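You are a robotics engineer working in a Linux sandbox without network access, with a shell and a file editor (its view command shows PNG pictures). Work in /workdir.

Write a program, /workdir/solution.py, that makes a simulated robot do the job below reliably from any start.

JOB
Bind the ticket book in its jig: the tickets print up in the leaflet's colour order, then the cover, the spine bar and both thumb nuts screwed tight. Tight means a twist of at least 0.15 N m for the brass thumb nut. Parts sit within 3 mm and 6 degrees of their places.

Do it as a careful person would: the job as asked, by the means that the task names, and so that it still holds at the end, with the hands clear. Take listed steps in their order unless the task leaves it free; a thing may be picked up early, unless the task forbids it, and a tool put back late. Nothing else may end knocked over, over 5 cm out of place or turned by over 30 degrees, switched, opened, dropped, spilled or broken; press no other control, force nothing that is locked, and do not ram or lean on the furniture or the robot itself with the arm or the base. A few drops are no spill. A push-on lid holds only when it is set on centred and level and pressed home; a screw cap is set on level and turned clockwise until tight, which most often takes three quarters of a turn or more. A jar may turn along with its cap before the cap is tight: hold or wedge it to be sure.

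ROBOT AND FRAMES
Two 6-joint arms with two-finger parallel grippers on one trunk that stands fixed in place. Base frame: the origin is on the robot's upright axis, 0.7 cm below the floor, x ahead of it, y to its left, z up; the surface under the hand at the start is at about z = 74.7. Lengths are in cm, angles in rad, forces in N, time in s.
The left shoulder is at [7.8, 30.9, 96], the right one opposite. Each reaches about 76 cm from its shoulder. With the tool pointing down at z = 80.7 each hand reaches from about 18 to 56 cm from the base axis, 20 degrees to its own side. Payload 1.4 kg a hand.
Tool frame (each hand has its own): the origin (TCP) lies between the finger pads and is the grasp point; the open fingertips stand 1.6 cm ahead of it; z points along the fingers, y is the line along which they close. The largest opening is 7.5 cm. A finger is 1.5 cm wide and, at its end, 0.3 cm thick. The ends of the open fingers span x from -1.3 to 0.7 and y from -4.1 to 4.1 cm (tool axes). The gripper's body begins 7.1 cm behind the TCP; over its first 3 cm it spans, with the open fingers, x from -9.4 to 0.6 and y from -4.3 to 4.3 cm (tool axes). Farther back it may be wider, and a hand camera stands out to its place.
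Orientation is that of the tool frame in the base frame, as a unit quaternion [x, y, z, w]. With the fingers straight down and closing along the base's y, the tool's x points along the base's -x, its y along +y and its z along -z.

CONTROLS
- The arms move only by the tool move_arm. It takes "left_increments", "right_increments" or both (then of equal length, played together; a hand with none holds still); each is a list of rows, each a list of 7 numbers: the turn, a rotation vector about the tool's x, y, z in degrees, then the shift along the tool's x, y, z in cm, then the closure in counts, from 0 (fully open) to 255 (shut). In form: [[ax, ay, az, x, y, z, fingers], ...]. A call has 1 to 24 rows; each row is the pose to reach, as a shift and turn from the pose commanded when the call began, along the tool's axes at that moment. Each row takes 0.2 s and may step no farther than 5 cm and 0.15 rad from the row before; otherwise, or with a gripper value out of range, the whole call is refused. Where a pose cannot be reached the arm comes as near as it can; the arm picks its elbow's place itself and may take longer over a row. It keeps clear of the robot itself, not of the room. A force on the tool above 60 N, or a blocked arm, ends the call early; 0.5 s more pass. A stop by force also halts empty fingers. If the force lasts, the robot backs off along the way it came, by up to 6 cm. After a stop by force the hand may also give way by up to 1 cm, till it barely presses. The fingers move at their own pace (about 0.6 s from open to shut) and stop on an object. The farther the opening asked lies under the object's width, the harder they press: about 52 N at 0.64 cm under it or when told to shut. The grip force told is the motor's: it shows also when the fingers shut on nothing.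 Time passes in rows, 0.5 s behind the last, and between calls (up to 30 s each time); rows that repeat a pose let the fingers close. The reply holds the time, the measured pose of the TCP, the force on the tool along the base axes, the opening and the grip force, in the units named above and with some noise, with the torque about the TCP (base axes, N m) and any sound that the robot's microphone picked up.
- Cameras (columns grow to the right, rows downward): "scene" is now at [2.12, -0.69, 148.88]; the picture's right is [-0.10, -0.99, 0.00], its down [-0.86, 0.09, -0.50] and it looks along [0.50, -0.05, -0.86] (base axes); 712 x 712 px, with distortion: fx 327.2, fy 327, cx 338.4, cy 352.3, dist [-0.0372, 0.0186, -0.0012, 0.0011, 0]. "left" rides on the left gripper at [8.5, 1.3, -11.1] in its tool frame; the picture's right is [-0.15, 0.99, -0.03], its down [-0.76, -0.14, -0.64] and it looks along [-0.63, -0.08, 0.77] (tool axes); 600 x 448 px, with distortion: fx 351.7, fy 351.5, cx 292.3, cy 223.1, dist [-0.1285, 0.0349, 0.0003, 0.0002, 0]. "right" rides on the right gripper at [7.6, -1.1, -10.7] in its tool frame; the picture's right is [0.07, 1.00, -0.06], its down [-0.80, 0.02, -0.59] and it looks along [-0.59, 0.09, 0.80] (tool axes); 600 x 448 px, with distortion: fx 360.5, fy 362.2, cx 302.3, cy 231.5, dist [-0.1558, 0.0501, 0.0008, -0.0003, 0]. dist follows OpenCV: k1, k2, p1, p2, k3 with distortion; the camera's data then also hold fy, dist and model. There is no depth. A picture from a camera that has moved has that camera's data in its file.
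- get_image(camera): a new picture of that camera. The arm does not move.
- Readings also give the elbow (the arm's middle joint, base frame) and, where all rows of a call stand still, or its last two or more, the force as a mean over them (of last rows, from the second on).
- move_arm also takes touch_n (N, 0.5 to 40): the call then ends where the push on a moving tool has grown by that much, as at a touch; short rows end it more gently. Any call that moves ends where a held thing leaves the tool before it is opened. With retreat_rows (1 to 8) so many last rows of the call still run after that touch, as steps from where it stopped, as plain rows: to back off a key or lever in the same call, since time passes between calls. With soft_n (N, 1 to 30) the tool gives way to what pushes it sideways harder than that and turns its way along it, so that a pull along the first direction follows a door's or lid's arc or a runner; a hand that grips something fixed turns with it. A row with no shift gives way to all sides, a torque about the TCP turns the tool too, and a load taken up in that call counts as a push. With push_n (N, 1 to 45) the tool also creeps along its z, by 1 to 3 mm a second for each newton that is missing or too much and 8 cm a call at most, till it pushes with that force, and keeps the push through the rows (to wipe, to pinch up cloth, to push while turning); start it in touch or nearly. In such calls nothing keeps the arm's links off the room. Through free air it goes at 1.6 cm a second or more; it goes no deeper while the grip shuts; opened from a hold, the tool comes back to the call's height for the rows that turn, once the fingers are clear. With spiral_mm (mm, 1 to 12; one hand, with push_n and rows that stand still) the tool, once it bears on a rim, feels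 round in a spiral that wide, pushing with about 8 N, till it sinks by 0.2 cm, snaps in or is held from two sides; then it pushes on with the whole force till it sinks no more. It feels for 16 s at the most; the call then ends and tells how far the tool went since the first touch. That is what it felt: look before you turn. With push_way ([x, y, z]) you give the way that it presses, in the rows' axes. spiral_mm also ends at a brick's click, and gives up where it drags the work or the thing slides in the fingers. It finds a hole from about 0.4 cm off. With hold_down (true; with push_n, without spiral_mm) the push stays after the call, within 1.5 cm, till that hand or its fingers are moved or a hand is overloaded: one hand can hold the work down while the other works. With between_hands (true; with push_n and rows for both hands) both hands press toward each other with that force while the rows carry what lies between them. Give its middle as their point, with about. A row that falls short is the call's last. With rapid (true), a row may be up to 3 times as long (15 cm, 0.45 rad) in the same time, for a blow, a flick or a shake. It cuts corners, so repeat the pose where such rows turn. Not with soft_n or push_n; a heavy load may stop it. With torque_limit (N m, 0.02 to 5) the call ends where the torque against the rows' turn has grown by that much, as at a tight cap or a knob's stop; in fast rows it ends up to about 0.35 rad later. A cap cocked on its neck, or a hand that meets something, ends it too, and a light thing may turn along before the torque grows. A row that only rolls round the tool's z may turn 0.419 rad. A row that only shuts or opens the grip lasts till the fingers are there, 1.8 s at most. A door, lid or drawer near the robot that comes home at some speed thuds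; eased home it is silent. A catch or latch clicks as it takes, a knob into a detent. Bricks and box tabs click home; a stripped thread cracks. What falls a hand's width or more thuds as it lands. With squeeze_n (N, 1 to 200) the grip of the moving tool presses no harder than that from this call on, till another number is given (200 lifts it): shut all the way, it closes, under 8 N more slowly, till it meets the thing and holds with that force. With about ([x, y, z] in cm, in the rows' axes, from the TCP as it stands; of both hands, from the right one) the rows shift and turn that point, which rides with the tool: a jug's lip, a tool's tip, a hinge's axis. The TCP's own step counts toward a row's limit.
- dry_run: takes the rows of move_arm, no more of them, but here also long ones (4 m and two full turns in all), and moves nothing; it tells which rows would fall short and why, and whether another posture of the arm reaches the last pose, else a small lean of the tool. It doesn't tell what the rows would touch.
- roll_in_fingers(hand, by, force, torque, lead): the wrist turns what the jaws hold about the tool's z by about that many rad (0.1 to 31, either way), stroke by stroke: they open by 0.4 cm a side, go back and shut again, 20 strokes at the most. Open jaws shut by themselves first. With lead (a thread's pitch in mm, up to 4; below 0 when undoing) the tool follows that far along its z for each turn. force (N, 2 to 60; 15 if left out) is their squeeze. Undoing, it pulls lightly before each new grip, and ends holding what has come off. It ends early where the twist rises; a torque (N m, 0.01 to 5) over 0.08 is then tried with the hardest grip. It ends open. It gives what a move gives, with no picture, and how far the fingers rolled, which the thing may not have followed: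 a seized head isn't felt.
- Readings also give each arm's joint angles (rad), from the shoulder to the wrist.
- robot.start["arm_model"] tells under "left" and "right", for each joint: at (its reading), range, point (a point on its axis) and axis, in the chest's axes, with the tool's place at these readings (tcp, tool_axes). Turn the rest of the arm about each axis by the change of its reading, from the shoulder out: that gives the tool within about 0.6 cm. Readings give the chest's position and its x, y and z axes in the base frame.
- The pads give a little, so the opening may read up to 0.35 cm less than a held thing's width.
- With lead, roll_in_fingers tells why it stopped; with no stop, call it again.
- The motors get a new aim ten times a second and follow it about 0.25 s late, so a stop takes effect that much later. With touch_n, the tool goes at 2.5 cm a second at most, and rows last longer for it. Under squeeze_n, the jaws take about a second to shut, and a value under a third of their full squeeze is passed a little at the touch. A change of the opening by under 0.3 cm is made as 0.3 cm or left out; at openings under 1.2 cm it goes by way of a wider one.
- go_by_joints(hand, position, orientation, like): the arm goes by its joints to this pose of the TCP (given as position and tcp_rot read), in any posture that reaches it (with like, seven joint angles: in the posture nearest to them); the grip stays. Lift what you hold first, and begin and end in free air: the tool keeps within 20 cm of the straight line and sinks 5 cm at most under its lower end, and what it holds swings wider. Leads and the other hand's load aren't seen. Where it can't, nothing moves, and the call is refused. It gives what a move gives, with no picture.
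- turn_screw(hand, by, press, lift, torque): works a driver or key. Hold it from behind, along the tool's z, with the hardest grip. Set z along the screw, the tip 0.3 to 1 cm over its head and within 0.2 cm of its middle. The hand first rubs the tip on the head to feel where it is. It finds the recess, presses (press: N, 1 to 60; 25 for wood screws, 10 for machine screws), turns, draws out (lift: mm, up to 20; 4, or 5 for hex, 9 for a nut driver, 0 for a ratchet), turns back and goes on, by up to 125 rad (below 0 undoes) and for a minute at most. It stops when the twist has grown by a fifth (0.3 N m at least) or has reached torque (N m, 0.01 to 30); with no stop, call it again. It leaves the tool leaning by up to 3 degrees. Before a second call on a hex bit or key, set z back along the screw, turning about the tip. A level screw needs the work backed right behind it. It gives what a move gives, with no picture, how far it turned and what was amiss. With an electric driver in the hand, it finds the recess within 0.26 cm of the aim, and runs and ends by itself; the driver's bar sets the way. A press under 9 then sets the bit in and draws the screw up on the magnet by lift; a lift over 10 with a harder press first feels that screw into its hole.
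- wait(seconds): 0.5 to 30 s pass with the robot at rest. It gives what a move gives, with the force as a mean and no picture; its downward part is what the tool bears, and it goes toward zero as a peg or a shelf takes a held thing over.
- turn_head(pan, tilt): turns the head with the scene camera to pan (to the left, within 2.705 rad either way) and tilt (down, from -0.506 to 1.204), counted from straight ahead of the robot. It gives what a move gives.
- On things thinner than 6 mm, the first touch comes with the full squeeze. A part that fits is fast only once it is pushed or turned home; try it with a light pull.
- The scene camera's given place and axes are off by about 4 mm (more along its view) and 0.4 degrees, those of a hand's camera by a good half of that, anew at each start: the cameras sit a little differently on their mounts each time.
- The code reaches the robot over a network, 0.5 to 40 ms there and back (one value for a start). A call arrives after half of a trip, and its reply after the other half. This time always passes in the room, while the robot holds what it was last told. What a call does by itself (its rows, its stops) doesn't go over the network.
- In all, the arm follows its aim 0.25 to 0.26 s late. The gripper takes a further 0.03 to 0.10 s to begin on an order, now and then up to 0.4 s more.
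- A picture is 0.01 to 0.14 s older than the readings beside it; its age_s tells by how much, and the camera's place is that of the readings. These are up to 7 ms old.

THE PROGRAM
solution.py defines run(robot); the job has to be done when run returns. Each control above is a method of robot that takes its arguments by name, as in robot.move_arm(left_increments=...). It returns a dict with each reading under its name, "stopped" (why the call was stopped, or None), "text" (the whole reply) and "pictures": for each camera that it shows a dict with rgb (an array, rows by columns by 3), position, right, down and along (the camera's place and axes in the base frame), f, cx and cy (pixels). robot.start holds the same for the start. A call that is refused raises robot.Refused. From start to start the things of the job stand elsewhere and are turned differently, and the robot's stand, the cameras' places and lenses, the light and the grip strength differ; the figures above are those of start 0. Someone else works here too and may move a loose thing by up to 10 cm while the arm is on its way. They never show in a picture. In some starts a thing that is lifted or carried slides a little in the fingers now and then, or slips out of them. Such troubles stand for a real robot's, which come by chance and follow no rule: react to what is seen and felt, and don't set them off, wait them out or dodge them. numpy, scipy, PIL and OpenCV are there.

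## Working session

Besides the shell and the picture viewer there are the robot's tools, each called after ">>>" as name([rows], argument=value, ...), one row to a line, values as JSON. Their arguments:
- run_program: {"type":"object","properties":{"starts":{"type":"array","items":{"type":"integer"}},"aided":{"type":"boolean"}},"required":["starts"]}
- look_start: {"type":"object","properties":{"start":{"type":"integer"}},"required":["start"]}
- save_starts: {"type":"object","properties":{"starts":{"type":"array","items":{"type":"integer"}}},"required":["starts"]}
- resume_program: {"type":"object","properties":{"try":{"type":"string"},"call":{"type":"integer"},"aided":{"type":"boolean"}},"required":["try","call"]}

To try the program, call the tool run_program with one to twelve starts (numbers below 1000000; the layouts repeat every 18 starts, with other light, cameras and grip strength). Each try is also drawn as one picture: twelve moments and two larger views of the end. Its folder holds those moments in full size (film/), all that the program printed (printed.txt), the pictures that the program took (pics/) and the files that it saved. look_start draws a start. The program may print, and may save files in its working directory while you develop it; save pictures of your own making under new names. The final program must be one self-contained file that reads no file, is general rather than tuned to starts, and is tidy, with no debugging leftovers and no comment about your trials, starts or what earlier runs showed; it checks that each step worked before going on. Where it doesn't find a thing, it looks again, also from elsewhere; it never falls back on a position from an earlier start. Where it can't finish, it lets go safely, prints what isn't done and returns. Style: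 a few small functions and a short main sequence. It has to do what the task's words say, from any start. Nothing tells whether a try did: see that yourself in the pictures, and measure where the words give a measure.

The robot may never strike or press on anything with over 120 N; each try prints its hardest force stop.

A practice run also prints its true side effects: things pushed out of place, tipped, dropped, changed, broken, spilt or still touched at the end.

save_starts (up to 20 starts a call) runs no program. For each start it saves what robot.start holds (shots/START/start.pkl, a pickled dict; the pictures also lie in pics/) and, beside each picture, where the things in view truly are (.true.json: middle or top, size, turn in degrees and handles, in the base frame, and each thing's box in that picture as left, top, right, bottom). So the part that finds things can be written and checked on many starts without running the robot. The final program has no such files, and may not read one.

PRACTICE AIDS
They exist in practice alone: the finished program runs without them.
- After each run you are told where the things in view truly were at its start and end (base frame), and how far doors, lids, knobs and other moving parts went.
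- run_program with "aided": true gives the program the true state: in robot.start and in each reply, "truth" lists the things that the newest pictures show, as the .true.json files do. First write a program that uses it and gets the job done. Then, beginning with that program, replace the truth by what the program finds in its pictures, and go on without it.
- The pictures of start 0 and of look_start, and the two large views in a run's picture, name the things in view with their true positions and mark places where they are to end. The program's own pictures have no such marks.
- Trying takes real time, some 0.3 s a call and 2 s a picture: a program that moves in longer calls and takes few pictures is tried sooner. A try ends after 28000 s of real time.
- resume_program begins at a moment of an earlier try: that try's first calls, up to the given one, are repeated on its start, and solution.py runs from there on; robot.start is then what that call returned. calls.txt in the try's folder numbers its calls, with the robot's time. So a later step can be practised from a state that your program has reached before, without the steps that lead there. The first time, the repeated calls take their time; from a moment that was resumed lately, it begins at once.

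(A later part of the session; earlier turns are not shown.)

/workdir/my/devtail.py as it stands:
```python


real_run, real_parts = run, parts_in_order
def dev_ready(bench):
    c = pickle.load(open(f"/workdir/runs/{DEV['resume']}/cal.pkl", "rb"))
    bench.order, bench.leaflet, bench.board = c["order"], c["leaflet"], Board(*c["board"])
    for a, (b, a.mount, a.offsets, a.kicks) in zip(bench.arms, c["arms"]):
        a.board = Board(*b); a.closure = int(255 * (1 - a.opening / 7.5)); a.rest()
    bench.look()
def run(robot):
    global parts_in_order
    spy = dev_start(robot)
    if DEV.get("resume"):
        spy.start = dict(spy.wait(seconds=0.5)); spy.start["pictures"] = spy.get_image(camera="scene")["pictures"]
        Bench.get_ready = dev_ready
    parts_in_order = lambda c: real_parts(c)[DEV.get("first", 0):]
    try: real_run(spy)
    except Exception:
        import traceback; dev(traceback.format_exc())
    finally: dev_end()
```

```bash
cd /workdir; wc -l src/*; cat src/90_job*
```

```text
   55 src/00_const.py
  121 src/10_camera.py
  124 src/20_grid.py
   43 src/30_kin.py
   57 src/40_board.py
  125 src/50_parts.py
  168 src/55_find.py
  293 src/60_arm.py
  134 src/70_bench.py
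  161 src/80_plan.py
  343 src/90_job.py
 1624 total


# ---------------------------------------------------------------- handling a part

def pinches(arm, part):
    """Whether the jaws stand as far apart as they do on this part."""
    return -0.55 < arm.opening - part.width * arm.board.cell < 0.2 + part.width / 5


def refit(view, part, guess, level_known=False):
    """The pose of a part that should be close to a guess, and how well the picture bears it out."""
    if part.kind == "nut":
        pose, score = fit_nut([view], guess, (0.5, 0.5, 0, 0, 0), (9, 9, 1, 1, 1))
        return score, frame(guess[:3, :3], pose[:3, 3])
    freedom = [0.3, 1, 0.5, 0.2, 0.1, 0.1] if part.is_card and not level_known else FLAT
    fits = [fit_part(view, part, guess, freedom, (40, 28, 18, 11, 6, 3, 2)[skip:]) for skip in (4, 2, 0)]
    return max(((support(agreement), pose) for pose, agreement in fits), key=first)


class Hold:
    """A part in a hand; `held` is its pose in the tool's frame."""

    def __init__(self, arm, part, held):
        self.arm, self.part, self.held = arm, part, held

    def pose(self):
        return self.arm.tool() @ self.held

    def tool_for(self, pose, rise=0.0):
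        return shifted(pose, z=rise) @ inverse(self.held)

    def depth(self):
        """How far below the posts' tips the holes are, for the one that is highest."""
        return POSTS[0, 2] - apply(self.pose(), self.part.holes - [0, 0, self.part.thick])[:, 2].max()

    def check(self, level=None):
        """Looks whether the part has slid in the fingers; `level` is the height of its underside, where known."""
        if not pinches(self.arm, self.part):
            raise Trouble(f"the {self.part.name} isn't between the fingers")
        view, guess = self.arm.look(), self.pose()
        if level is not None:
            guess = shifted(guess, z=level - apply(guess, self.part.mouth)[2])
        score, pose = refit(view, self.part, guess, level is not None)
        slid = abs(apply(pose, self.part.holes) - apply(guess, self.part.holes)).max() > 0.14
        if level is not None or score < 0.7 or slid: dev("    held", dev_pose(pose), round(score, 2), "moved", deg(twist_between(self.pose(), pose)), self.arm.opening)  # DEV
        dev_mark(self.part, pose)  # DEV
        if score > 0.5 and (slid or level is not None):
            self.held = inverse(self.arm.tool()) @ pose
        return self.pose()


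def pick(bench, part, move):
    """Takes a part, looking again on the way down whether it still lies there."""
    grasp, arm, pose = move.grasp, move.grasp.arm, move.start
    bench.take(arm)
    arm.grip(opening_for(part, grasp))
    arm.travel(shifted(grasp_pose(part, pose, grasp), z=2.6))
    for rise, slack in ((1.3, ROUGH), (0, CLOSE), (0, CLOSE)):
        seen = measure(arm.look(), part, pose)
        if seen is not None:
            part.pose, seen = seen, min(part.twins(seen), key=lambda twin: abs(twin - pose)[:3, :3].max())
        if seen is None or abs(twist_between(pose, seen) / ROUGH).max() > 5:
            raise Trouble(f"the {part.name} doesn't lie as it did")
        if abs(twist_between(pose, seen) / ROUGH).max() > 0.5: dev("  SHIFTED", deg(twist_between(pose, seen)))  # DEV
        pose = seen
        arm.settle(shifted(grasp_pose(part, pose, grasp), z=rise), slack)
    if grip_depth(part, pose, grasp) < 0.3 if part.is_card else grasp.tip:
        arm.dip(0.6)
        arm.grip(opening_for(part, grasp) - 0.6)
        arm.dip(0.6)
    arm.grip(0)
    dev("  gripped", arm.opening, deg(twist_between(grasp_pose(part, pose, grasp), arm.tool())))  # DEV
    bench.hold = Hold(arm, part, inverse(arm.tool()) @ grasp_pose(part, pose, grasp) @ gripped(part, pose, grasp))
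    bench.hold.check(apply(pose, part.mouth)[2])
    arm.lift()
    return bench.hold


def let_go(bench):
    """Opens the fingers and lifts the hand clear."""
    hold, bench.hold = bench.hold, None
    hold.part.pose = hold.pose()
    hold.arm.grip(hold.part.width * hold.arm.board.cell + 1.6)
    hold.arm.lift()


def set_down(bench, spot):
    """Lays the held part down on a spot."""
    hold = bench.hold
    hold.arm.travel(hold.tool_for(lay_down(bench, hold.part, hold.arm, hold.held, spot)[1], 2.2))
    hold.check()
    _, pose = lay_down(bench, hold.part, hold.arm, hold.held, spot)
    hold.arm.settle(hold.tool_for(pose), ROUGH * [1, 1, 0.4, 1, 1, 1], tries=4, free=False)
    dev("  set down", dev_pose(hold.pose()), "for", dev_pose(pose))  # DEV
    let_go(bench)


def put_away(bench):
    """Frees the hand: what it still holds is laid down on a clear spot."""
    hold = bench.hold
    try:
        if pinches(hold.arm, hold.part) and not caught(hold):
            hold.arm.lift()
            spots = [(cost + lay_down(bench, hold.part, hold.arm, hold.held, spot)[0], spot)
                     for cost, spot in stopovers(bench, hold.part)]
            set_down(bench, min(spots, key=first)[1])
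    except Trouble as trouble:
        print(f"While laying the {hold.part.name} down: {trouble}.")
    if bench.hold:
        let_go(bench)


# ---------------------------------------------------------------- onto the posts

def book_follows(before, after, post):
    """Whether the book has gone along with the camera between two pictures."""
    points = np.array([[x, y, BAR_TOP - SIZES["bar"][2] * (abs(x - post[0]) > 0.75)]
                       for x in np.arange(2.2, 7.7, 0.06) for y in np.arange(-6.1, 6.1, 0.06)])
    eye = before.pose[:3, 3]
    points = points[np.linalg.norm(np.cross(points - eye, unit(post + [0, 0, 0.5] - eye)), axis=1) > 1.6]
    points = points[before.sees(before.project(points)) & after.sees(after.project(points))]
    was, image = sample(blur(before.log, 1), before.project(points)), blur(after.log, 1)
    if_moved, if_still = (np.std(sample(image, view.project(points)) - was, 0).mean() for view in (before, after))
    dev("    pull", round(np.linalg.norm(before.project(points) - after.project(points), axis=1).mean(), 1), "moved", round(if_moved, 3), "still", round(if_still, 3), after.pose[:3, 3] - before.pose[:3, 3])  # DEV
    return if_moved < if_still


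def caught(hold):
    """Whether the held part is a nut that the thread holds: pulled lightly, it takes the book along."""
    arm = hold.arm
    if hold.part.kind != "nut" or hold.depth() < -0.12 or not in_jig(hold.pose()[:3, 3]):
        return False
    before, height = arm.look(), arm.tool()[2, 3]
    for count in range(5):
        if arm.tool()[2, 3] < height + 0.16:
            arm.dip(arm.tool()[2, 3] - height - 0.22 - 0.05 * count)
    if not book_follows(before, arm.look(), hold.part.posts[0]):
        return False
    arm.dip(arm.tool()[2, 3] - height + 0.2)
    return True


def aim(hold, goal):
    """Lines the holes up over the posts with the wrist, so that the shoulder alone will bring them down on them."""
    arm, mouth = hold.arm, frame(origin=hold.part.mouth)
    joints = [1, 3, 4] if hold.part.kind == "nut" else [1, 3, 4, 5]
    weight = np.array([1, 1, 1, 0, 0, abs(hold.part.holes[0, 1])])
    for slack in np.linspace(0.03, 0.06, 14):
        if caught(hold):
            return
        error, step = twist_between(hold.check() @ mouth, goal @ mouth), np.zeros(6)
        slopes = arm.slopes(apply(hold.held, hold.part.mouth)) * weight[:, None]
        step[joints] = np.linalg.lstsq(slopes[:, joints], error * weight, rcond=None)[0]
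        misses = np.linalg.norm((slopes * step)[[0, 1, 5]], axis=0) * [0, 0, 0, 1, 1, 1]
        if not 0.07 < -error[2] < 0.5 or misses.max() > 0.6 or np.any(abs(error[3:]) > [0.04, 0.04, 0.12]):
            arm.settle(hold.tool_for(goal, max(0.28, -error[2] / 3)), HOVER, tries=3)
        elif misses.max() > slack:
            arm.kick(0.85 * step * (misses > 0.8 * slack))
        else:
            break
    dev("    aim", round((slack - 0.03) / 0.03 * 13), deg(-error), misses[3:])  # DEV
    if misses.max() > 0.25 and hold.part.kind != "nut":
        raise Trouble(f"the {hold.part.name} can't be lined up with the posts")


def goes_on(hold):
    """Lowers the part by the shoulder; tells whether the posts have entered its holes."""
    arm, enough = hold.arm, 0.2 if hold.part.kind == "nut" else 0.3
    for count in range(4):
        arm.dip(0.6 - min(hold.depth(), 0.2))
        hold.check()
        dev("    depth", round(hold.depth(), 2), dev_pose(hold.pose()), arm.reply[arm.hand + "_contact_force"])  # DEV
        if hold.depth() > enough:
            if abs(apply(hold.pose(), hold.part.mouth) - hold.part.posts.mean(0))[:2].max() > 0.7:
                raise Trouble(f"the {hold.part.name} has come down beside the posts")
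            return True
        if count and hold.depth() < enough / 2:
            break
    if not hold.part.is_card:
        hold.check(POSTS[0, 2])
    return False


def bites(hold):
    """Lowers a nut onto its post and gives it a first turn; tells whether the thread has taken it."""
    sunk = goes_on(hold)
    turn_nut(hold, yaw_of(hold.pose()) - np.linspace(5, FIRST_TURN, 4), push=0.3)
    return sunk or caught(hold)


def land(bench):
    """Sets the held part on the posts; where it comes to rest on their tips, tries again a little to the side."""
    hold = bench.hold
    for attempt, offset in enumerate(np.r_[np.zeros((2, 3)), 0.08 * circle(6), 0.16 * circle(10)]):
        cost, goal = finish(bench, hold.part, hold.arm, hold.held)
        if cost == np.inf:
            raise Trouble(f"the {hold.part.name} has turned too far in the fingers")
        if abs(twist_between(hold.pose(), goal) / ROUGH).max() > 15:
            hold.arm.travel(hold.tool_for(goal, 1.6))
        aim(hold, shifted(goal, *offset))
        if bites(hold) if hold.part.kind == "nut" else goes_on(hold):
            dev("  LANDED", attempt, offset)  # DEV
            return goal
    raise Trouble(f"the {hold.part.name} doesn't go onto the posts")


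def slide_down(hold, goal):
    """Lowers a part along the posts as far as the fingertips stay above the jig and the stack."""
    tips = fingertips(hold.arm, hold.tool_for(goal), hold.arm.opening)[:, 2].min()
    way = min(tips - max(hold.part.level, JIG_WALL) - 0.1, POSTS[0, 2] - hold.part.level - 0.1)
    if way > hold.depth():
        hold.arm.follow([hold.tool_for(goal, -depth) for depth in np.arange(way, hold.depth(), -0.3)[::-1]])
    dev("  lowered", round(way, 2), dev_pose(hold.pose()), hold.arm.reply[hold.arm.hand + "_contact_force"])  # DEV


def on_posts(part):
    """Whether the part, as it was last seen, has a post in each hole."""
    holes = apply(part.pose, part.holes - [0, 0, part.thick])
    return all(min(np.linalg.norm((holes - post)[:, :2], axis=1)) < 0.45 for post in part.posts) and (
        holes[:, 2].max() < POSTS[0, 2])


def seated(view, part):
    """Whether a picture shows the part in its place."""
    score, pose = refit(view, part, shifted(part.home, z=0.3 * (part.kind == "nut")))
    dev("  seated?", dev_pose(pose), round(score, 2), "home", dev_pose(part.home)); dev_mark(part, pose)  # DEV
    if part.kind == "nut":
        return score > 0.45 and abs(pose - part.home).max() < 0.85
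    return score > 0.5 and looks_right(view, part, pose) and np.all(abs(twist_between(part.home, pose)) < SEATED)


def press_down(bench, part):
    """Pushes a part that has stuck on the posts down with the shut fingertips, between the posts."""
    spot = [*POSTS.mean(0)[:2], part.home[2, 3]]
    options = [(bench.strain(arm, pose) + abs(lean) / 20, arm, pose) for arm in bench.arms for lean in LEANS
               for pose in [hand_pose(spot, bearing(arm, spot), lean) @ frame(origin=(0, 0, -1.7))]]
    _, arm, pose = min(options, key=first)
    bench.take(arm)
    arm.grip(0)
    arm.travel(shifted(pose, z=POSTS[0, 2] + 1 - spot[2]))
    arm.look()
    arm.follow([shifted(pose, z=rise) for rise in np.linspace(POSTS[0, 2] + 1 - spot[2], 0, 10)])
    arm.lift()


# ---------------------------------------------------------------- the thumb nuts

def turn_nut(hold, yaws, push=0.0, **options):
    """Turns the held nut about its post through these yaws; gives the twist that stopped it or that is left."""
    top = [*hold.part.posts[0, :2], hold.pose()[2, 3] - push]
    through = hold.arm.follow([hold.tool_for(frame(turn("z", yaw), top)) for yaw in yaws], **options)
    dev("  turned", dev_pose(hold.pose()), hold.arm.opening, hold.arm.reply[hold.arm.hand + "_contact_force"], hold.arm.twist)  # DEV
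    return hold.arm.twist if through else TIGHT


def screw(bench, nut, twist=0.0):
    """Turns a nut on its post, stroke by stroke, till a short test turn shows that it is tight."""
    grasp, yaws = turning_plan(bench, nut)
    arm, top = grasp.arm, nut.home[:3, 3] + [0, 0, 0.05]
    tools = [grasp_pose(nut, frame(turn("z", yaw), top), grasp) for yaw in yaws]
    bench.take(arm)
    arm.grip(3.6)
    arm.travel(shifted(tools[0], z=2))
    for _ in range(int(MOST_TURNS * 360 / (yaws[0] - yaws[-1]))):
        arm.look()
        arm.settle(tools[0], CLOSE * [1, 1, 1.3, 1, 1, 3])
        arm.grip(0, HARD_SQUEEZE)
        if not pinches(arm, nut):
            arm.grip(3.6)
            raise Trouble("the nut isn't on its post")
        hold = Hold(arm, nut, inverse(arm.tool()) @ frame(turn("z", yaw_of(arm.tool()) - grasp.way), top))
        tight = twist > 0.7 * TIGHT and turn_nut(hold, yaws[1:2]) > 1.1 * TIGHT
        if not tight:
            twist = turn_nut(hold, yaws[1:], torque_limit=TIGHT - twist * (twist > 0.7 * TIGHT) / 2)
        arm.play([arm.q])
        arm.grip(3.6, HARD_SQUEEZE)
        if tight:
            return arm.lift()
        arm.follow([shifted(tool, z=0.7) for tool in tools[-2::-1]])
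    raise Trouble("the nut turns without coming tight")


# ---------------------------------------------------------------- the job

def advance(bench, part):
    """Brings a part one move nearer to its place; tells whether it is there now."""
    if part.pose is not None and in_jig(part.pose[:3, 3]) and seated(scout(bench, part.home[:3, 3]), part):
        return True
    view = find(bench, part)
    if on_posts(part):
        press_down(bench, part)
        return False
    move = plan(bench, part, view)
    hold = pick(bench, part, move)
    if not move.final:
        set_down(bench, move.goal)
        return False
    goal = land(bench)
    if part.kind != "nut":
        slide_down(hold, goal)
    let_go(bench)
    return part.kind == "nut" or seated(hold.arm.look(), part)


def fit_on(bench, part):
    """Puts one part on the book, starting again from wherever it lies if a step fails."""
    for _ in range(MOST_MOVES):
        try:
            if advance(bench, part):
                return screw(bench, part) if part.kind == "nut" else None
        except Trouble as trouble:
            print(f"Trying again: {trouble}.")
            dev("TROUBLE", trouble)  # DEV
            if bench.hold:
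                put_away(bench)
    raise Trouble(f"the {part.name} can't be fitted")


def parts_in_order(colours):
    parts, level = [], BACK_TOP
    for name in colours + ["cover", "bar"]:
        parts.append(Part(name, POSTS, level))
        level += parts[-1].thick
    return parts + [Part("nut", post[None], level) for post in POSTS]


def run(robot):
    bench, to_do = Bench(robot), parts_in_order(list(TICKETS))
    try:
        bench.get_ready()
        to_do = parts_in_order(bench.order)
        first_nut = to_do[-2]
        while to_do:
            dev_step(bench, to_do[0])  # DEV
            fit_on(bench, to_do[0])
            to_do.pop(0)
        screw(bench, first_nut, twist=TIGHT)
    except (Trouble, robot.Refused) as trouble:
        print(f"Stopped: {trouble}. Not done: {', '.join(part.name for part in to_do) or 'the last check'}.")
    with suppress(Trouble):
        if bench.hold:
            put_away(bench)
        bench.take(None)
```

```bash
cd /workdir; cat src/00_const* src/60_arm*; cat my/ed1.py my/exp.sh my/final.sh
```

```text
"""Binds the ticket book: the tickets in the leaflet's order, the cover, the spine bar and two thumb nuts.

The arms are soft and their readings are off, so each hand finds its true pose from the grid that is printed
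on the board. Lengths are in cells of that grid (about a centimetre), unless they are marked as cm.
"""
from collections import namedtuple
from contextlib import suppress
from itertools import product

import cv2
import numpy as np
from scipy.optimize import least_squares, linear_sum_assignment
from scipy.spatial.transform import Rotation as Rot

# The kit. Sizes: width, length, thickness, and how far the holes lie from the middle line.
BOARD = np.array([32.0, 80.0])
BOARD_HEIGHT = 75.0  # cm; a first guess, which the calibration replaces
POSTS = np.array([[6.9, -3.6, 4.17], [6.9, 3.6, 4.17]])
JIG_WALL, BACK_TOP, BAR_TOP, RAIL_TOP, TABLE_TOP = 1.5, 1.1, 3.55, 0.8, -1.0
SIZES = {"ticket": (5.2, 11.8, 0.2, 1.9), "cover": (5.4, 12.0, 0.25, 1.9),
         "bar": (1.4, 11.0, 0.8, 0.0), "nut": (1.8, 1.8, 1.0, 0.0)}
HOLE_RADIUS, NOTCH_X = 0.27, -0.65

# Hue (degrees) and saturation, taken against the grey of the board.
TICKETS = {"blue": (-157, 0.48), "green": (126, 0.38), "orange": (34, 0.8), "pink": (-17, 0.26),
           "purple": (-75, 0.32), "red": (-3, 0.76), "yellow": (52, 0.73)}
COLOURS = {**TICKETS, "cover": (34, 0.43), "bar": (22, 0.42), "nut": (45, 0.8)}

# The robot, in cm and rad. Joints: swing, shoulder, elbow, wrist pitch, wrist yaw, roll.
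DOWN = np.diag([-1.0, 1.0, -1.0])
ARM_BASE = np.array([6.0, 30.0, 96.0])
ARM_LINKS = np.array([[2, 0, 0], [0, 0, 26.4], [24.5, 0, 6], [0, 0, -7.4], [0, 0, 0], [-4.4, 0, -16.63]])
JOINT_RANGE = np.array([[-1.5, -1.4, -1.15, -3.0, -1.4, -2.02], [1.5, 2.0, 1.4, -0.06, 1.4, 2.02]])
SAG = np.array([0, 0, 0, 0.0008, 0, 0])
FRICTION = np.array([0.006, 0.018, 0.015, 0.011, 0.012, 0.01])
KICKS = np.array([[0.013, 0.04, 0.031, 0.016, 0.021, 0.021], [0.014, 0.033, 0.021, 0.014, 0.02, 0.021]])
KICK_GAIN = np.array([1.8, 1.5, 1.3, 2.0, 2.1, 2.0])
FINGER = np.array([[-5.6, 0, -6.0], [-4.06, 0, -3.5], [-1.86, 0, 0], [-0.53, 0, 1.5], [0.54, 0, 1.5],
                   [0.54, 0.31, 1.5], [0.6, 0.47, 0], [0.6, 1.02, -2], [0.6, 2.3, -5], [0.6, 2.7, -7.2]])
HAND = np.array([[x, side * y, z] for side in (1, -1)
                 for x, y, z in ((-9.4, 4.3, -7.1), (0.6, 6, -7.1), (6.5, 3.5, -8.5), (10.8, 3.5, -11))])

# Working figures. A slack bounds the three shifts and the three turns of a pose.
TRAVEL_HEIGHT = 8.5
SURVEY = [(-10, 28, 14, -50, 0), (5, 26, 9, 10, -10), (-9, 8, 11, 20, 5), (4, 1, 12, 45, 0), (5, -1, 8.5, 90, -10)]
SURPRISE = np.repeat([1.6, 0.07], 3)
FLAT = [1, 1, 1e-5, 1e-6, 1e-6, 0.2]
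ROUGH = np.array([0.3, 0.3, 0.3, 0.03, 0.03, 0.04])
CLOSE = np.array([0.14, 0.14, 0.11, 0.014, 0.014, 0.02])
HOVER = np.array([0.2, 0.2, 0.1, 0.012, 0.02, 0.05])
SEATED = np.array([0.25, 0.25, 0.25, 0.04, 0.06, 0.05])
LEANS = (5, -5, 15, -12, 25, -19, -25, -31)
SQUEEZE, HARD_SQUEEZE = 15, 200  # N
TIGHT = 0.3  # N m; twice what the job asks, since the joints' friction blurs the reading
FIRST_TURN, STROKE_ROWS, MOST_TURNS, MOST_MOVES = 20, 23, 12, 10


# ---------------------------------------------------------------- moving and looking with one arm

class Trouble(Exception):
    """A step has not worked."""


def finger_outline(opening):
    """The outlines of the two fingers in the tool frame."""
    return [(FINGER + [0, opening / 2, 0]) * [1, sign, 1] for sign in (1, -1)]


class Arm:
    """One arm. Poses handed in and out are true tool poses in the board's frame."""

    def __init__(self, robot, hand, board):
        self.robot, self.hand, self.board = robot, hand, board
        self.side = 1 if hand == "left" else -1
        self.note(robot.start)
        self.command = forward(self.side, self.q)
        self.closure, self.twist = 0, 0.0
        self.mount = None
        self.offsets, self.residue = np.zeros(6), np.zeros(6)
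        self.kicks = KICKS.copy()

    def note(self, reply):
        self.reply = reply
        self.q = read_joints(reply, self.hand, self.side)
        self.opening = reply[self.hand + "_grip_width"]

    def true_pose(self, q, offsets):
        sag = -SAG * forward(self.side, q, True)[1][2]
        return forward(self.side, q + offsets + sag)

    def tool(self, q=None):
        return nudged(self.board.from_base(self.true_pose(self.q if q is None else q, self.offsets)), self.residue)

    def joints_for(self, pose):
        q = backward(self.side, self.board.to_base(nudged(pose, -self.residue)))[0] - self.offsets
        return q + SAG * forward(self.side, q, True)[1][2]

    def rest(self):
        """Makes the place where the arm stands its commanded pose, from which all rows are counted."""
        pose = forward(self.side, self.q)
        with suppress(self.robot.Refused):
            self.note(self.robot.go_by_joints(hand=self.hand, position=pose[:3, 3].tolist(),
                                              orientation=Rot.from_matrix(pose[:3, :3]).as_quat().tolist(),
                                              like=self.reply[self.hand + "_joint angles"]))
            self.command = pose
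        if self.command is not pose: dev("  REST REFUSED")  # DEV

    def send(self, poses, **options):
        """One call of move_arm through these commanded poses; gives the reason why it was stopped, or None."""
        steps = [inverse(self.command) @ pose for pose in poses]
        rows = [np.r_[Rot.from_matrix(step[:3, :3]).as_rotvec(degrees=True), step[:3, 3]].round(5).tolist()
                + [self.closure] for step in steps]
        reply = self.robot.move_arm(**{self.hand + "_increments": rows}, **options)
        self.note(reply)
        self.command, self.twist = poses[-1], reply[self.hand + "_torque"][2]
        if reply["stopped"]:
            dev("stopped", reply["stopped"], reply[self.hand + "_contact_force"], reply[self.hand + "_torque"])  # DEV
            self.command = forward(self.side, self.q)
            self.rest()
        return reply["stopped"]

    def play(self, path, **options):
        """Plays joint positions, one a row; a row that is too long is split. Tells whether it got through."""
        poses = [self.command]
        for q in path:
            step = twist_between(poses[-1], forward(self.side, q))
            count = int(max(np.linalg.norm(step[:3]) / 4.8, np.linalg.norm(step[3:]) / 0.148)) + 1
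            poses += [nudged(poses[-1], step * (i + 1) / count) for i in range(count)]
        for begin in range(1, len(poses), 24):
            stopped = self.send(poses[begin:begin + 24], **options)
            if stopped and not options:
                raise Trouble(stopped)
            if stopped:
                return False
        if abs(path[-1] - self.q).max() > 0.035:
            if abs(path[-1] - self.q).max() > 0.06: dev("  resync", (path[-1] - self.q) * 1000)  # DEV
            self.rest()
        return True

    def glide(self, *poses, stride=3.8):
        """Goes through poses by the joints, so that neither the hand nor what it holds sinks between them."""
        path = [self.q]
        for pose in poses:
            start, goal = path[-1], self.joints_for(pose)
            ends = [forward(self.side, q) for q in (start, goal)]
            step = twist_between(*ends)
            count = int(max(np.linalg.norm(step[:3]) / stride, np.linalg.norm(step[3:]) / 0.13)) + 1
            for share in np.arange(1, count + 1) / count:
                q = start + share * (goal - start)
                pose, jacobian = forward(self.side, q, True)
                dip = 6 * min(np.linalg.norm(pose[2, :3] - end[2, :3]) for end in ends)
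                q[1] += max(ends[0][2, 3] + share * step[2] + dip - pose[2, 3], 0) / jacobian[2, 1]
                path.append(q)
        self.play(path[1:] + path[-1:])
        self.rest()

    def travel(self, pose):
        """Goes up, across and down to a pose."""
        start, end = (within_reach(self, raised(p, TRAVEL_HEIGHT)) for p in (self.tool(), pose))
        self.glide(start, end, pose)

    def follow(self, poses, **options):
        """Keeps closely to a run of poses, one a row, by leading each joint as far as its friction holds it back."""
        path = np.array([self.q] + [self.joints_for(pose) for pose in poses])
        rows = path[1:] + FRICTION * np.clip(np.diff(path, axis=0) / 0.002, -1, 1)
        return self.play([*rows, rows[-1], path[-1]], **options)

    def lift(self):
        """Draws the hand straight up, clear of what is beside the fingers."""
        self.follow([within_reach(self, shifted(self.tool(), z=rise)) for rise in (0.3, 0.7, 1.2, 1.8, 2.5, 3.2)])
        self.rest()

    def slopes(self, point=(0, 0, 0)):
        """How a point that is given in the tool's frame shifts and turns with each joint."""
        slopes = np.kron(np.eye(2), self.board.pose[:3, :3].T) @ forward(self.side, self.q, True)[1]
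        slopes[:3] = slopes[:3] / self.board.cell + np.cross(slopes[3:].T, self.tool()[:3, :3] @ point).T
        return slopes

    def kick(self, step, free=True):
        """Moves joints by a small step: a brief overshoot of the command gets each past its friction."""
        before, way = self.q, np.sign(step)
        slots = (way > 0).astype(int), np.arange(6)
        push = np.minimum(abs(step) * KICK_GAIN, abs(step) + 0.015) + self.kicks[slots]
        self.play([before + way * push, before + step])
        dev_kick(self, step, way * push, self.q - before)  # DEV
        short = np.clip(way * (before + step - self.q), -0.005, 0.005) * free / (1 + abs(step) / 0.01)
        self.kicks[slots] = np.clip(self.kicks[slots] + short, 0.4 * KICKS[slots], 2.2 * KICKS[slots])

    def dip(self, depth):
        """Lowers the hand a little by the shoulder alone; it presses lightly on what it meets."""
        self.kick(np.eye(6)[1] * -depth / self.slopes()[2, 1], free=False)

    def settle(self, pose, slack, tries=8, free=True):
        """Brings the tool to within `slack` of a nearby pose; the last bit with as few joints as will do."""
        for count in range(tries):
            error = twist_between(self.tool(), pose)
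            rows = int(abs(error / ROUGH).max() / 1.3)
            if np.all(abs(error) < slack):
                return
            if count % 3 == 2:
                self.rest()
            if rows > 1:
                self.follow([nudged(self.tool(), error * (row + 1) / rows) for row in range(rows)])
                continue
            slopes = self.slopes() / slack[:, None]
            for joints in ([3, 4, 5], [2, 3, 4, 5], [1, 3, 4, 5], [0, 3, 4, 5], [1, 2, 3, 4, 5], list(range(6))):
                step = np.zeros(6)
                step[joints] = np.linalg.lstsq(slopes[:, joints], error / slack, rcond=None)[0]
                if abs(error / slack - slopes @ step).max() < 0.8:
                    break
            self.kick(step * (abs(slopes * step).max(0) > 0.25), free)
        if tries == 8: dev("  UNSETTLED", deg(twist_between(self.tool(), pose)))  # DEV

    def grip(self, opening, squeeze=SQUEEZE):
        if opening and abs(opening - self.opening) < 0.1:
            return
        self.closure = int(round(255 * np.clip(1 - opening / 7.5, 0, 1)))
        for _ in range(3):
            if not self.send([self.command] * 3, squeeze_n=squeeze):
                return

    def camera_in_tool(self):
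        return frame(self.mount[:3, :3], self.mount[:3, 3] / self.board.cell)

    def snap(self):
        return View(self.robot.get_image(camera=self.hand)["pictures"][self.hand])

    def hide_gripper(self, view):
        """Marks the pixels that show the gripper itself."""
        view.pose = self.mount
        mask = np.zeros(view.free.shape, np.uint8)
        body = np.array([[0.7, y, z] for z, way in ((-7.0, 1), (-9.5, -1)) for y in way * np.linspace(-6, 6, 13)])
        for outline in finger_outline(self.opening) + [body]:
            cv2.fillPoly(mask, [np.round(view.project(outline)).astype(np.int32)], 1)
        view.free = cv2.dilate(mask, np.ones((9, 9))) == 0

    def look(self):
        """A picture from this hand, placed by the grid; it also corrects where the tool is taken to be."""
        view = self.snap()
        self.hide_gripper(view)
        expected = view.pose = self.tool() @ self.camera_in_tool()
        view.placed = locate_on_grid(view, 0.6) and np.all(abs(twist_between(expected, view.pose)) < SURPRISE)
        if view.placed:
            modelled = self.board.from_base(self.true_pose(self.q, self.offsets))
            self.residue = twist_between(modelled, view.pose @ inverse(self.camera_in_tool()))
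        else:
            view.pose = expected
        dev_view(self, view, expected)  # DEV
        return view


# ---------------------------------------------------------------- calibration

def mount_by_fingers(views, mount):
    """Corrects the camera's place on the hand by where the open fingers show in its pictures."""
    points, ways = [], []
    for outline in finger_outline(7.5):
        for start, end, count in zip(outline[1:], outline[2:], (24, 8, 2, 2, 8, 12, 24)):
            points += [start + (end - start) * (i + 0.5) / count for i in range(count)]
            ways += [end - start] * count
    view, points = views[0], np.array(points)
    view.pose = mount
    across = unit(view.project(points + 0.01 * np.array(ways)) - view.project(points))[:, ::-1] * [1, -1]
    images = [blur(v.rgb.astype(np.float32), 0.6) for v in views]

    def contrast(shifts):
        pixels = view.project(points + shifts[:, None])
        return sum(np.sqrt(np.linalg.norm(sample(image, pixels + across) - sample(image, pixels - across), axis=2))
                   for image in images).mean(1)

    shift, _ = best_on_lattice(contrast, (0, 0, 0), (0.7, 0.45, 0.8), (15, 13, 15), 3)
    return frame(mount[:3, :3], mount[:3, 3] - shift)


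def match_overview(view, overview):
    """The grid repeats every five cells: moves view.pose to where the picture agrees best with the overview."""
    colourful = [np.minimum(np.linalg.norm(chroma(blur(v.log, 1.0) - v.board_colour), axis=2), 0.4)
                 for v in (view, overview)]
    values, points, seen = view.from_above(colourful[0], (0, 0), BOARD / 2 + 3, 0.5, 0.8)
    shifts = [np.array([x, y, 0]) for x in (0, -5, 5) for y in (0, -5, 5)]
    errors = [np.mean(abs(values[seen] - sample(colourful[1], overview.project(points[seen] + shift))))
              for shift in shifts]
    view.pose = frame(view.pose[:3, :3], view.pose[:3, 3] + shifts[np.argmin(errors)])


def hand_pose(place, yaw, lean=0.0, tip=0.0):
    """A tool pose with the fingers down, turned by yaw, leant about their closing line and tipped across it."""
    return frame(turn("z", yaw) @ turn("x", tip) @ turn("y", lean) @ DOWN, place)


def within_reach(arm, pose):
    """The pose, drawn in toward the arm's shoulder as far as it has to be."""
    shoulder = arm.board.from_base(frame(origin=ARM_BASE * [1, arm.side, 1]))[:3, 3]
    way = unit((shoulder - pose[:3, 3])[:2])
    nearer = (shifted(pose, *(way * step)) for step in np.arange(0, 30, 0.4))
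    return next((p for p in nearer if backward(arm.side, arm.board.to_base(p))[1] > 0.5), pose)


def park(arm):
    """Takes the hand up and aside, out of the way of the other arm and of the scene camera."""
    home = arm.board.from_base(frame(DOWN, (24, 0.7 * arm.board.values[1] + 37 * arm.side, 96)))
    if np.linalg.norm(twist_between(arm.tool(), home)[:3]) > 3:
        arm.travel(home)


def raised(pose, height):
    return frame(pose[:3, :3], (*pose[:2, 3], max(pose[2, 3], height)))


def survey(arm, overview):
    """Looks at the arm's half of the board from several poses; gives joint readings and the views placed."""
    shots = []
    for x, y, z, yaw, lean in SURVEY:
        arm.glide(within_reach(arm, hand_pose((x, arm.side * y, z), -arm.side * yaw, lean)))
        arm.play([arm.q])
        shots.append((arm.q, arm.snap()))
    park(arm)
    mounts = np.array([inverse(forward(arm.side, q)) @ view.read for q, view in shots])
    mount = frame(Rot.from_matrix(mounts[:, :3, :3]).mean().as_matrix(), mounts[:, :3, 3].mean(0))
    arm.mount = mount_by_fingers([view for _, view in shots], mount)
    placed = []
    for q, view in shots:
        arm.hide_gripper(view)
        view.pose = arm.tool(q) @ arm.camera_in_tool()
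        if locate_on_grid(view, 2.0):
            match_overview(view, overview)
            placed.append((q, view))
    if len(placed) < 2:
        raise Trouble(f"the {arm.hand} camera can't make out the board's grid")
    return placed


def calibrate(arms, surveys):
    """Fits the board's pose and size and each joint's zero error to the surveys."""
    guess = arms[0].board.values

    def misfit(values):
        board, errors = Board(*values[:5]), []
        for arm, shots, offsets in zip(arms, surveys, values[5:].reshape(2, 6)):
            errors += [twist_between(board.from_base(arm.true_pose(q, offsets) @ arm.mount), view.pose)
                       for q, view in shots]
        return np.r_[np.ravel(errors / np.repeat([0.11, 0.004], 3)), values[5:] / 0.03,
                     (values[:5] - guess) / [0.8, 0.7, 0.8, 0.6, 0.015]]

    fit = least_squares(misfit, np.r_[guess, np.zeros(12)], loss="soft_l1", f_scale=2, x_scale="jac")
    dev("calibrated", fit.x[:4], round(fit.x[4], 4), [len(s) for s in surveys], "rms", fit.fun[:-17].std().round(2), abs(fit.fun).max().round(1))  # DEV
    for arm, offsets in zip(arms, fit.x[5:].reshape(2, 6)):
        arm.board, arm.offsets = Board(*fit.x[:5]), offsets
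def sub(f, a, b):
    s = open('src/' + f).read()
    assert s.count(a) == 1, (f, a, s.count(a))
    open('src/' + f, 'w').write(s.replace(a, b))
#!/bin/bash
# usage: exp.sh ["resume='018_start0',first=9,count=1"] [extra.py]
cd /workdir; { cat src/*.py my/devlib.py my/devtail.py; echo "DEV.update($1)"; [ -n "$2" ] && cat $2; } > solution.py; python3 -m py_compile solution.py
#!/bin/bash
cd /workdir; cat src/*.py | grep -v '# DEV$' > solution.py; python3 -m py_compile solution.py; wc -l solution.py; awk 'length>120' solution.py
```

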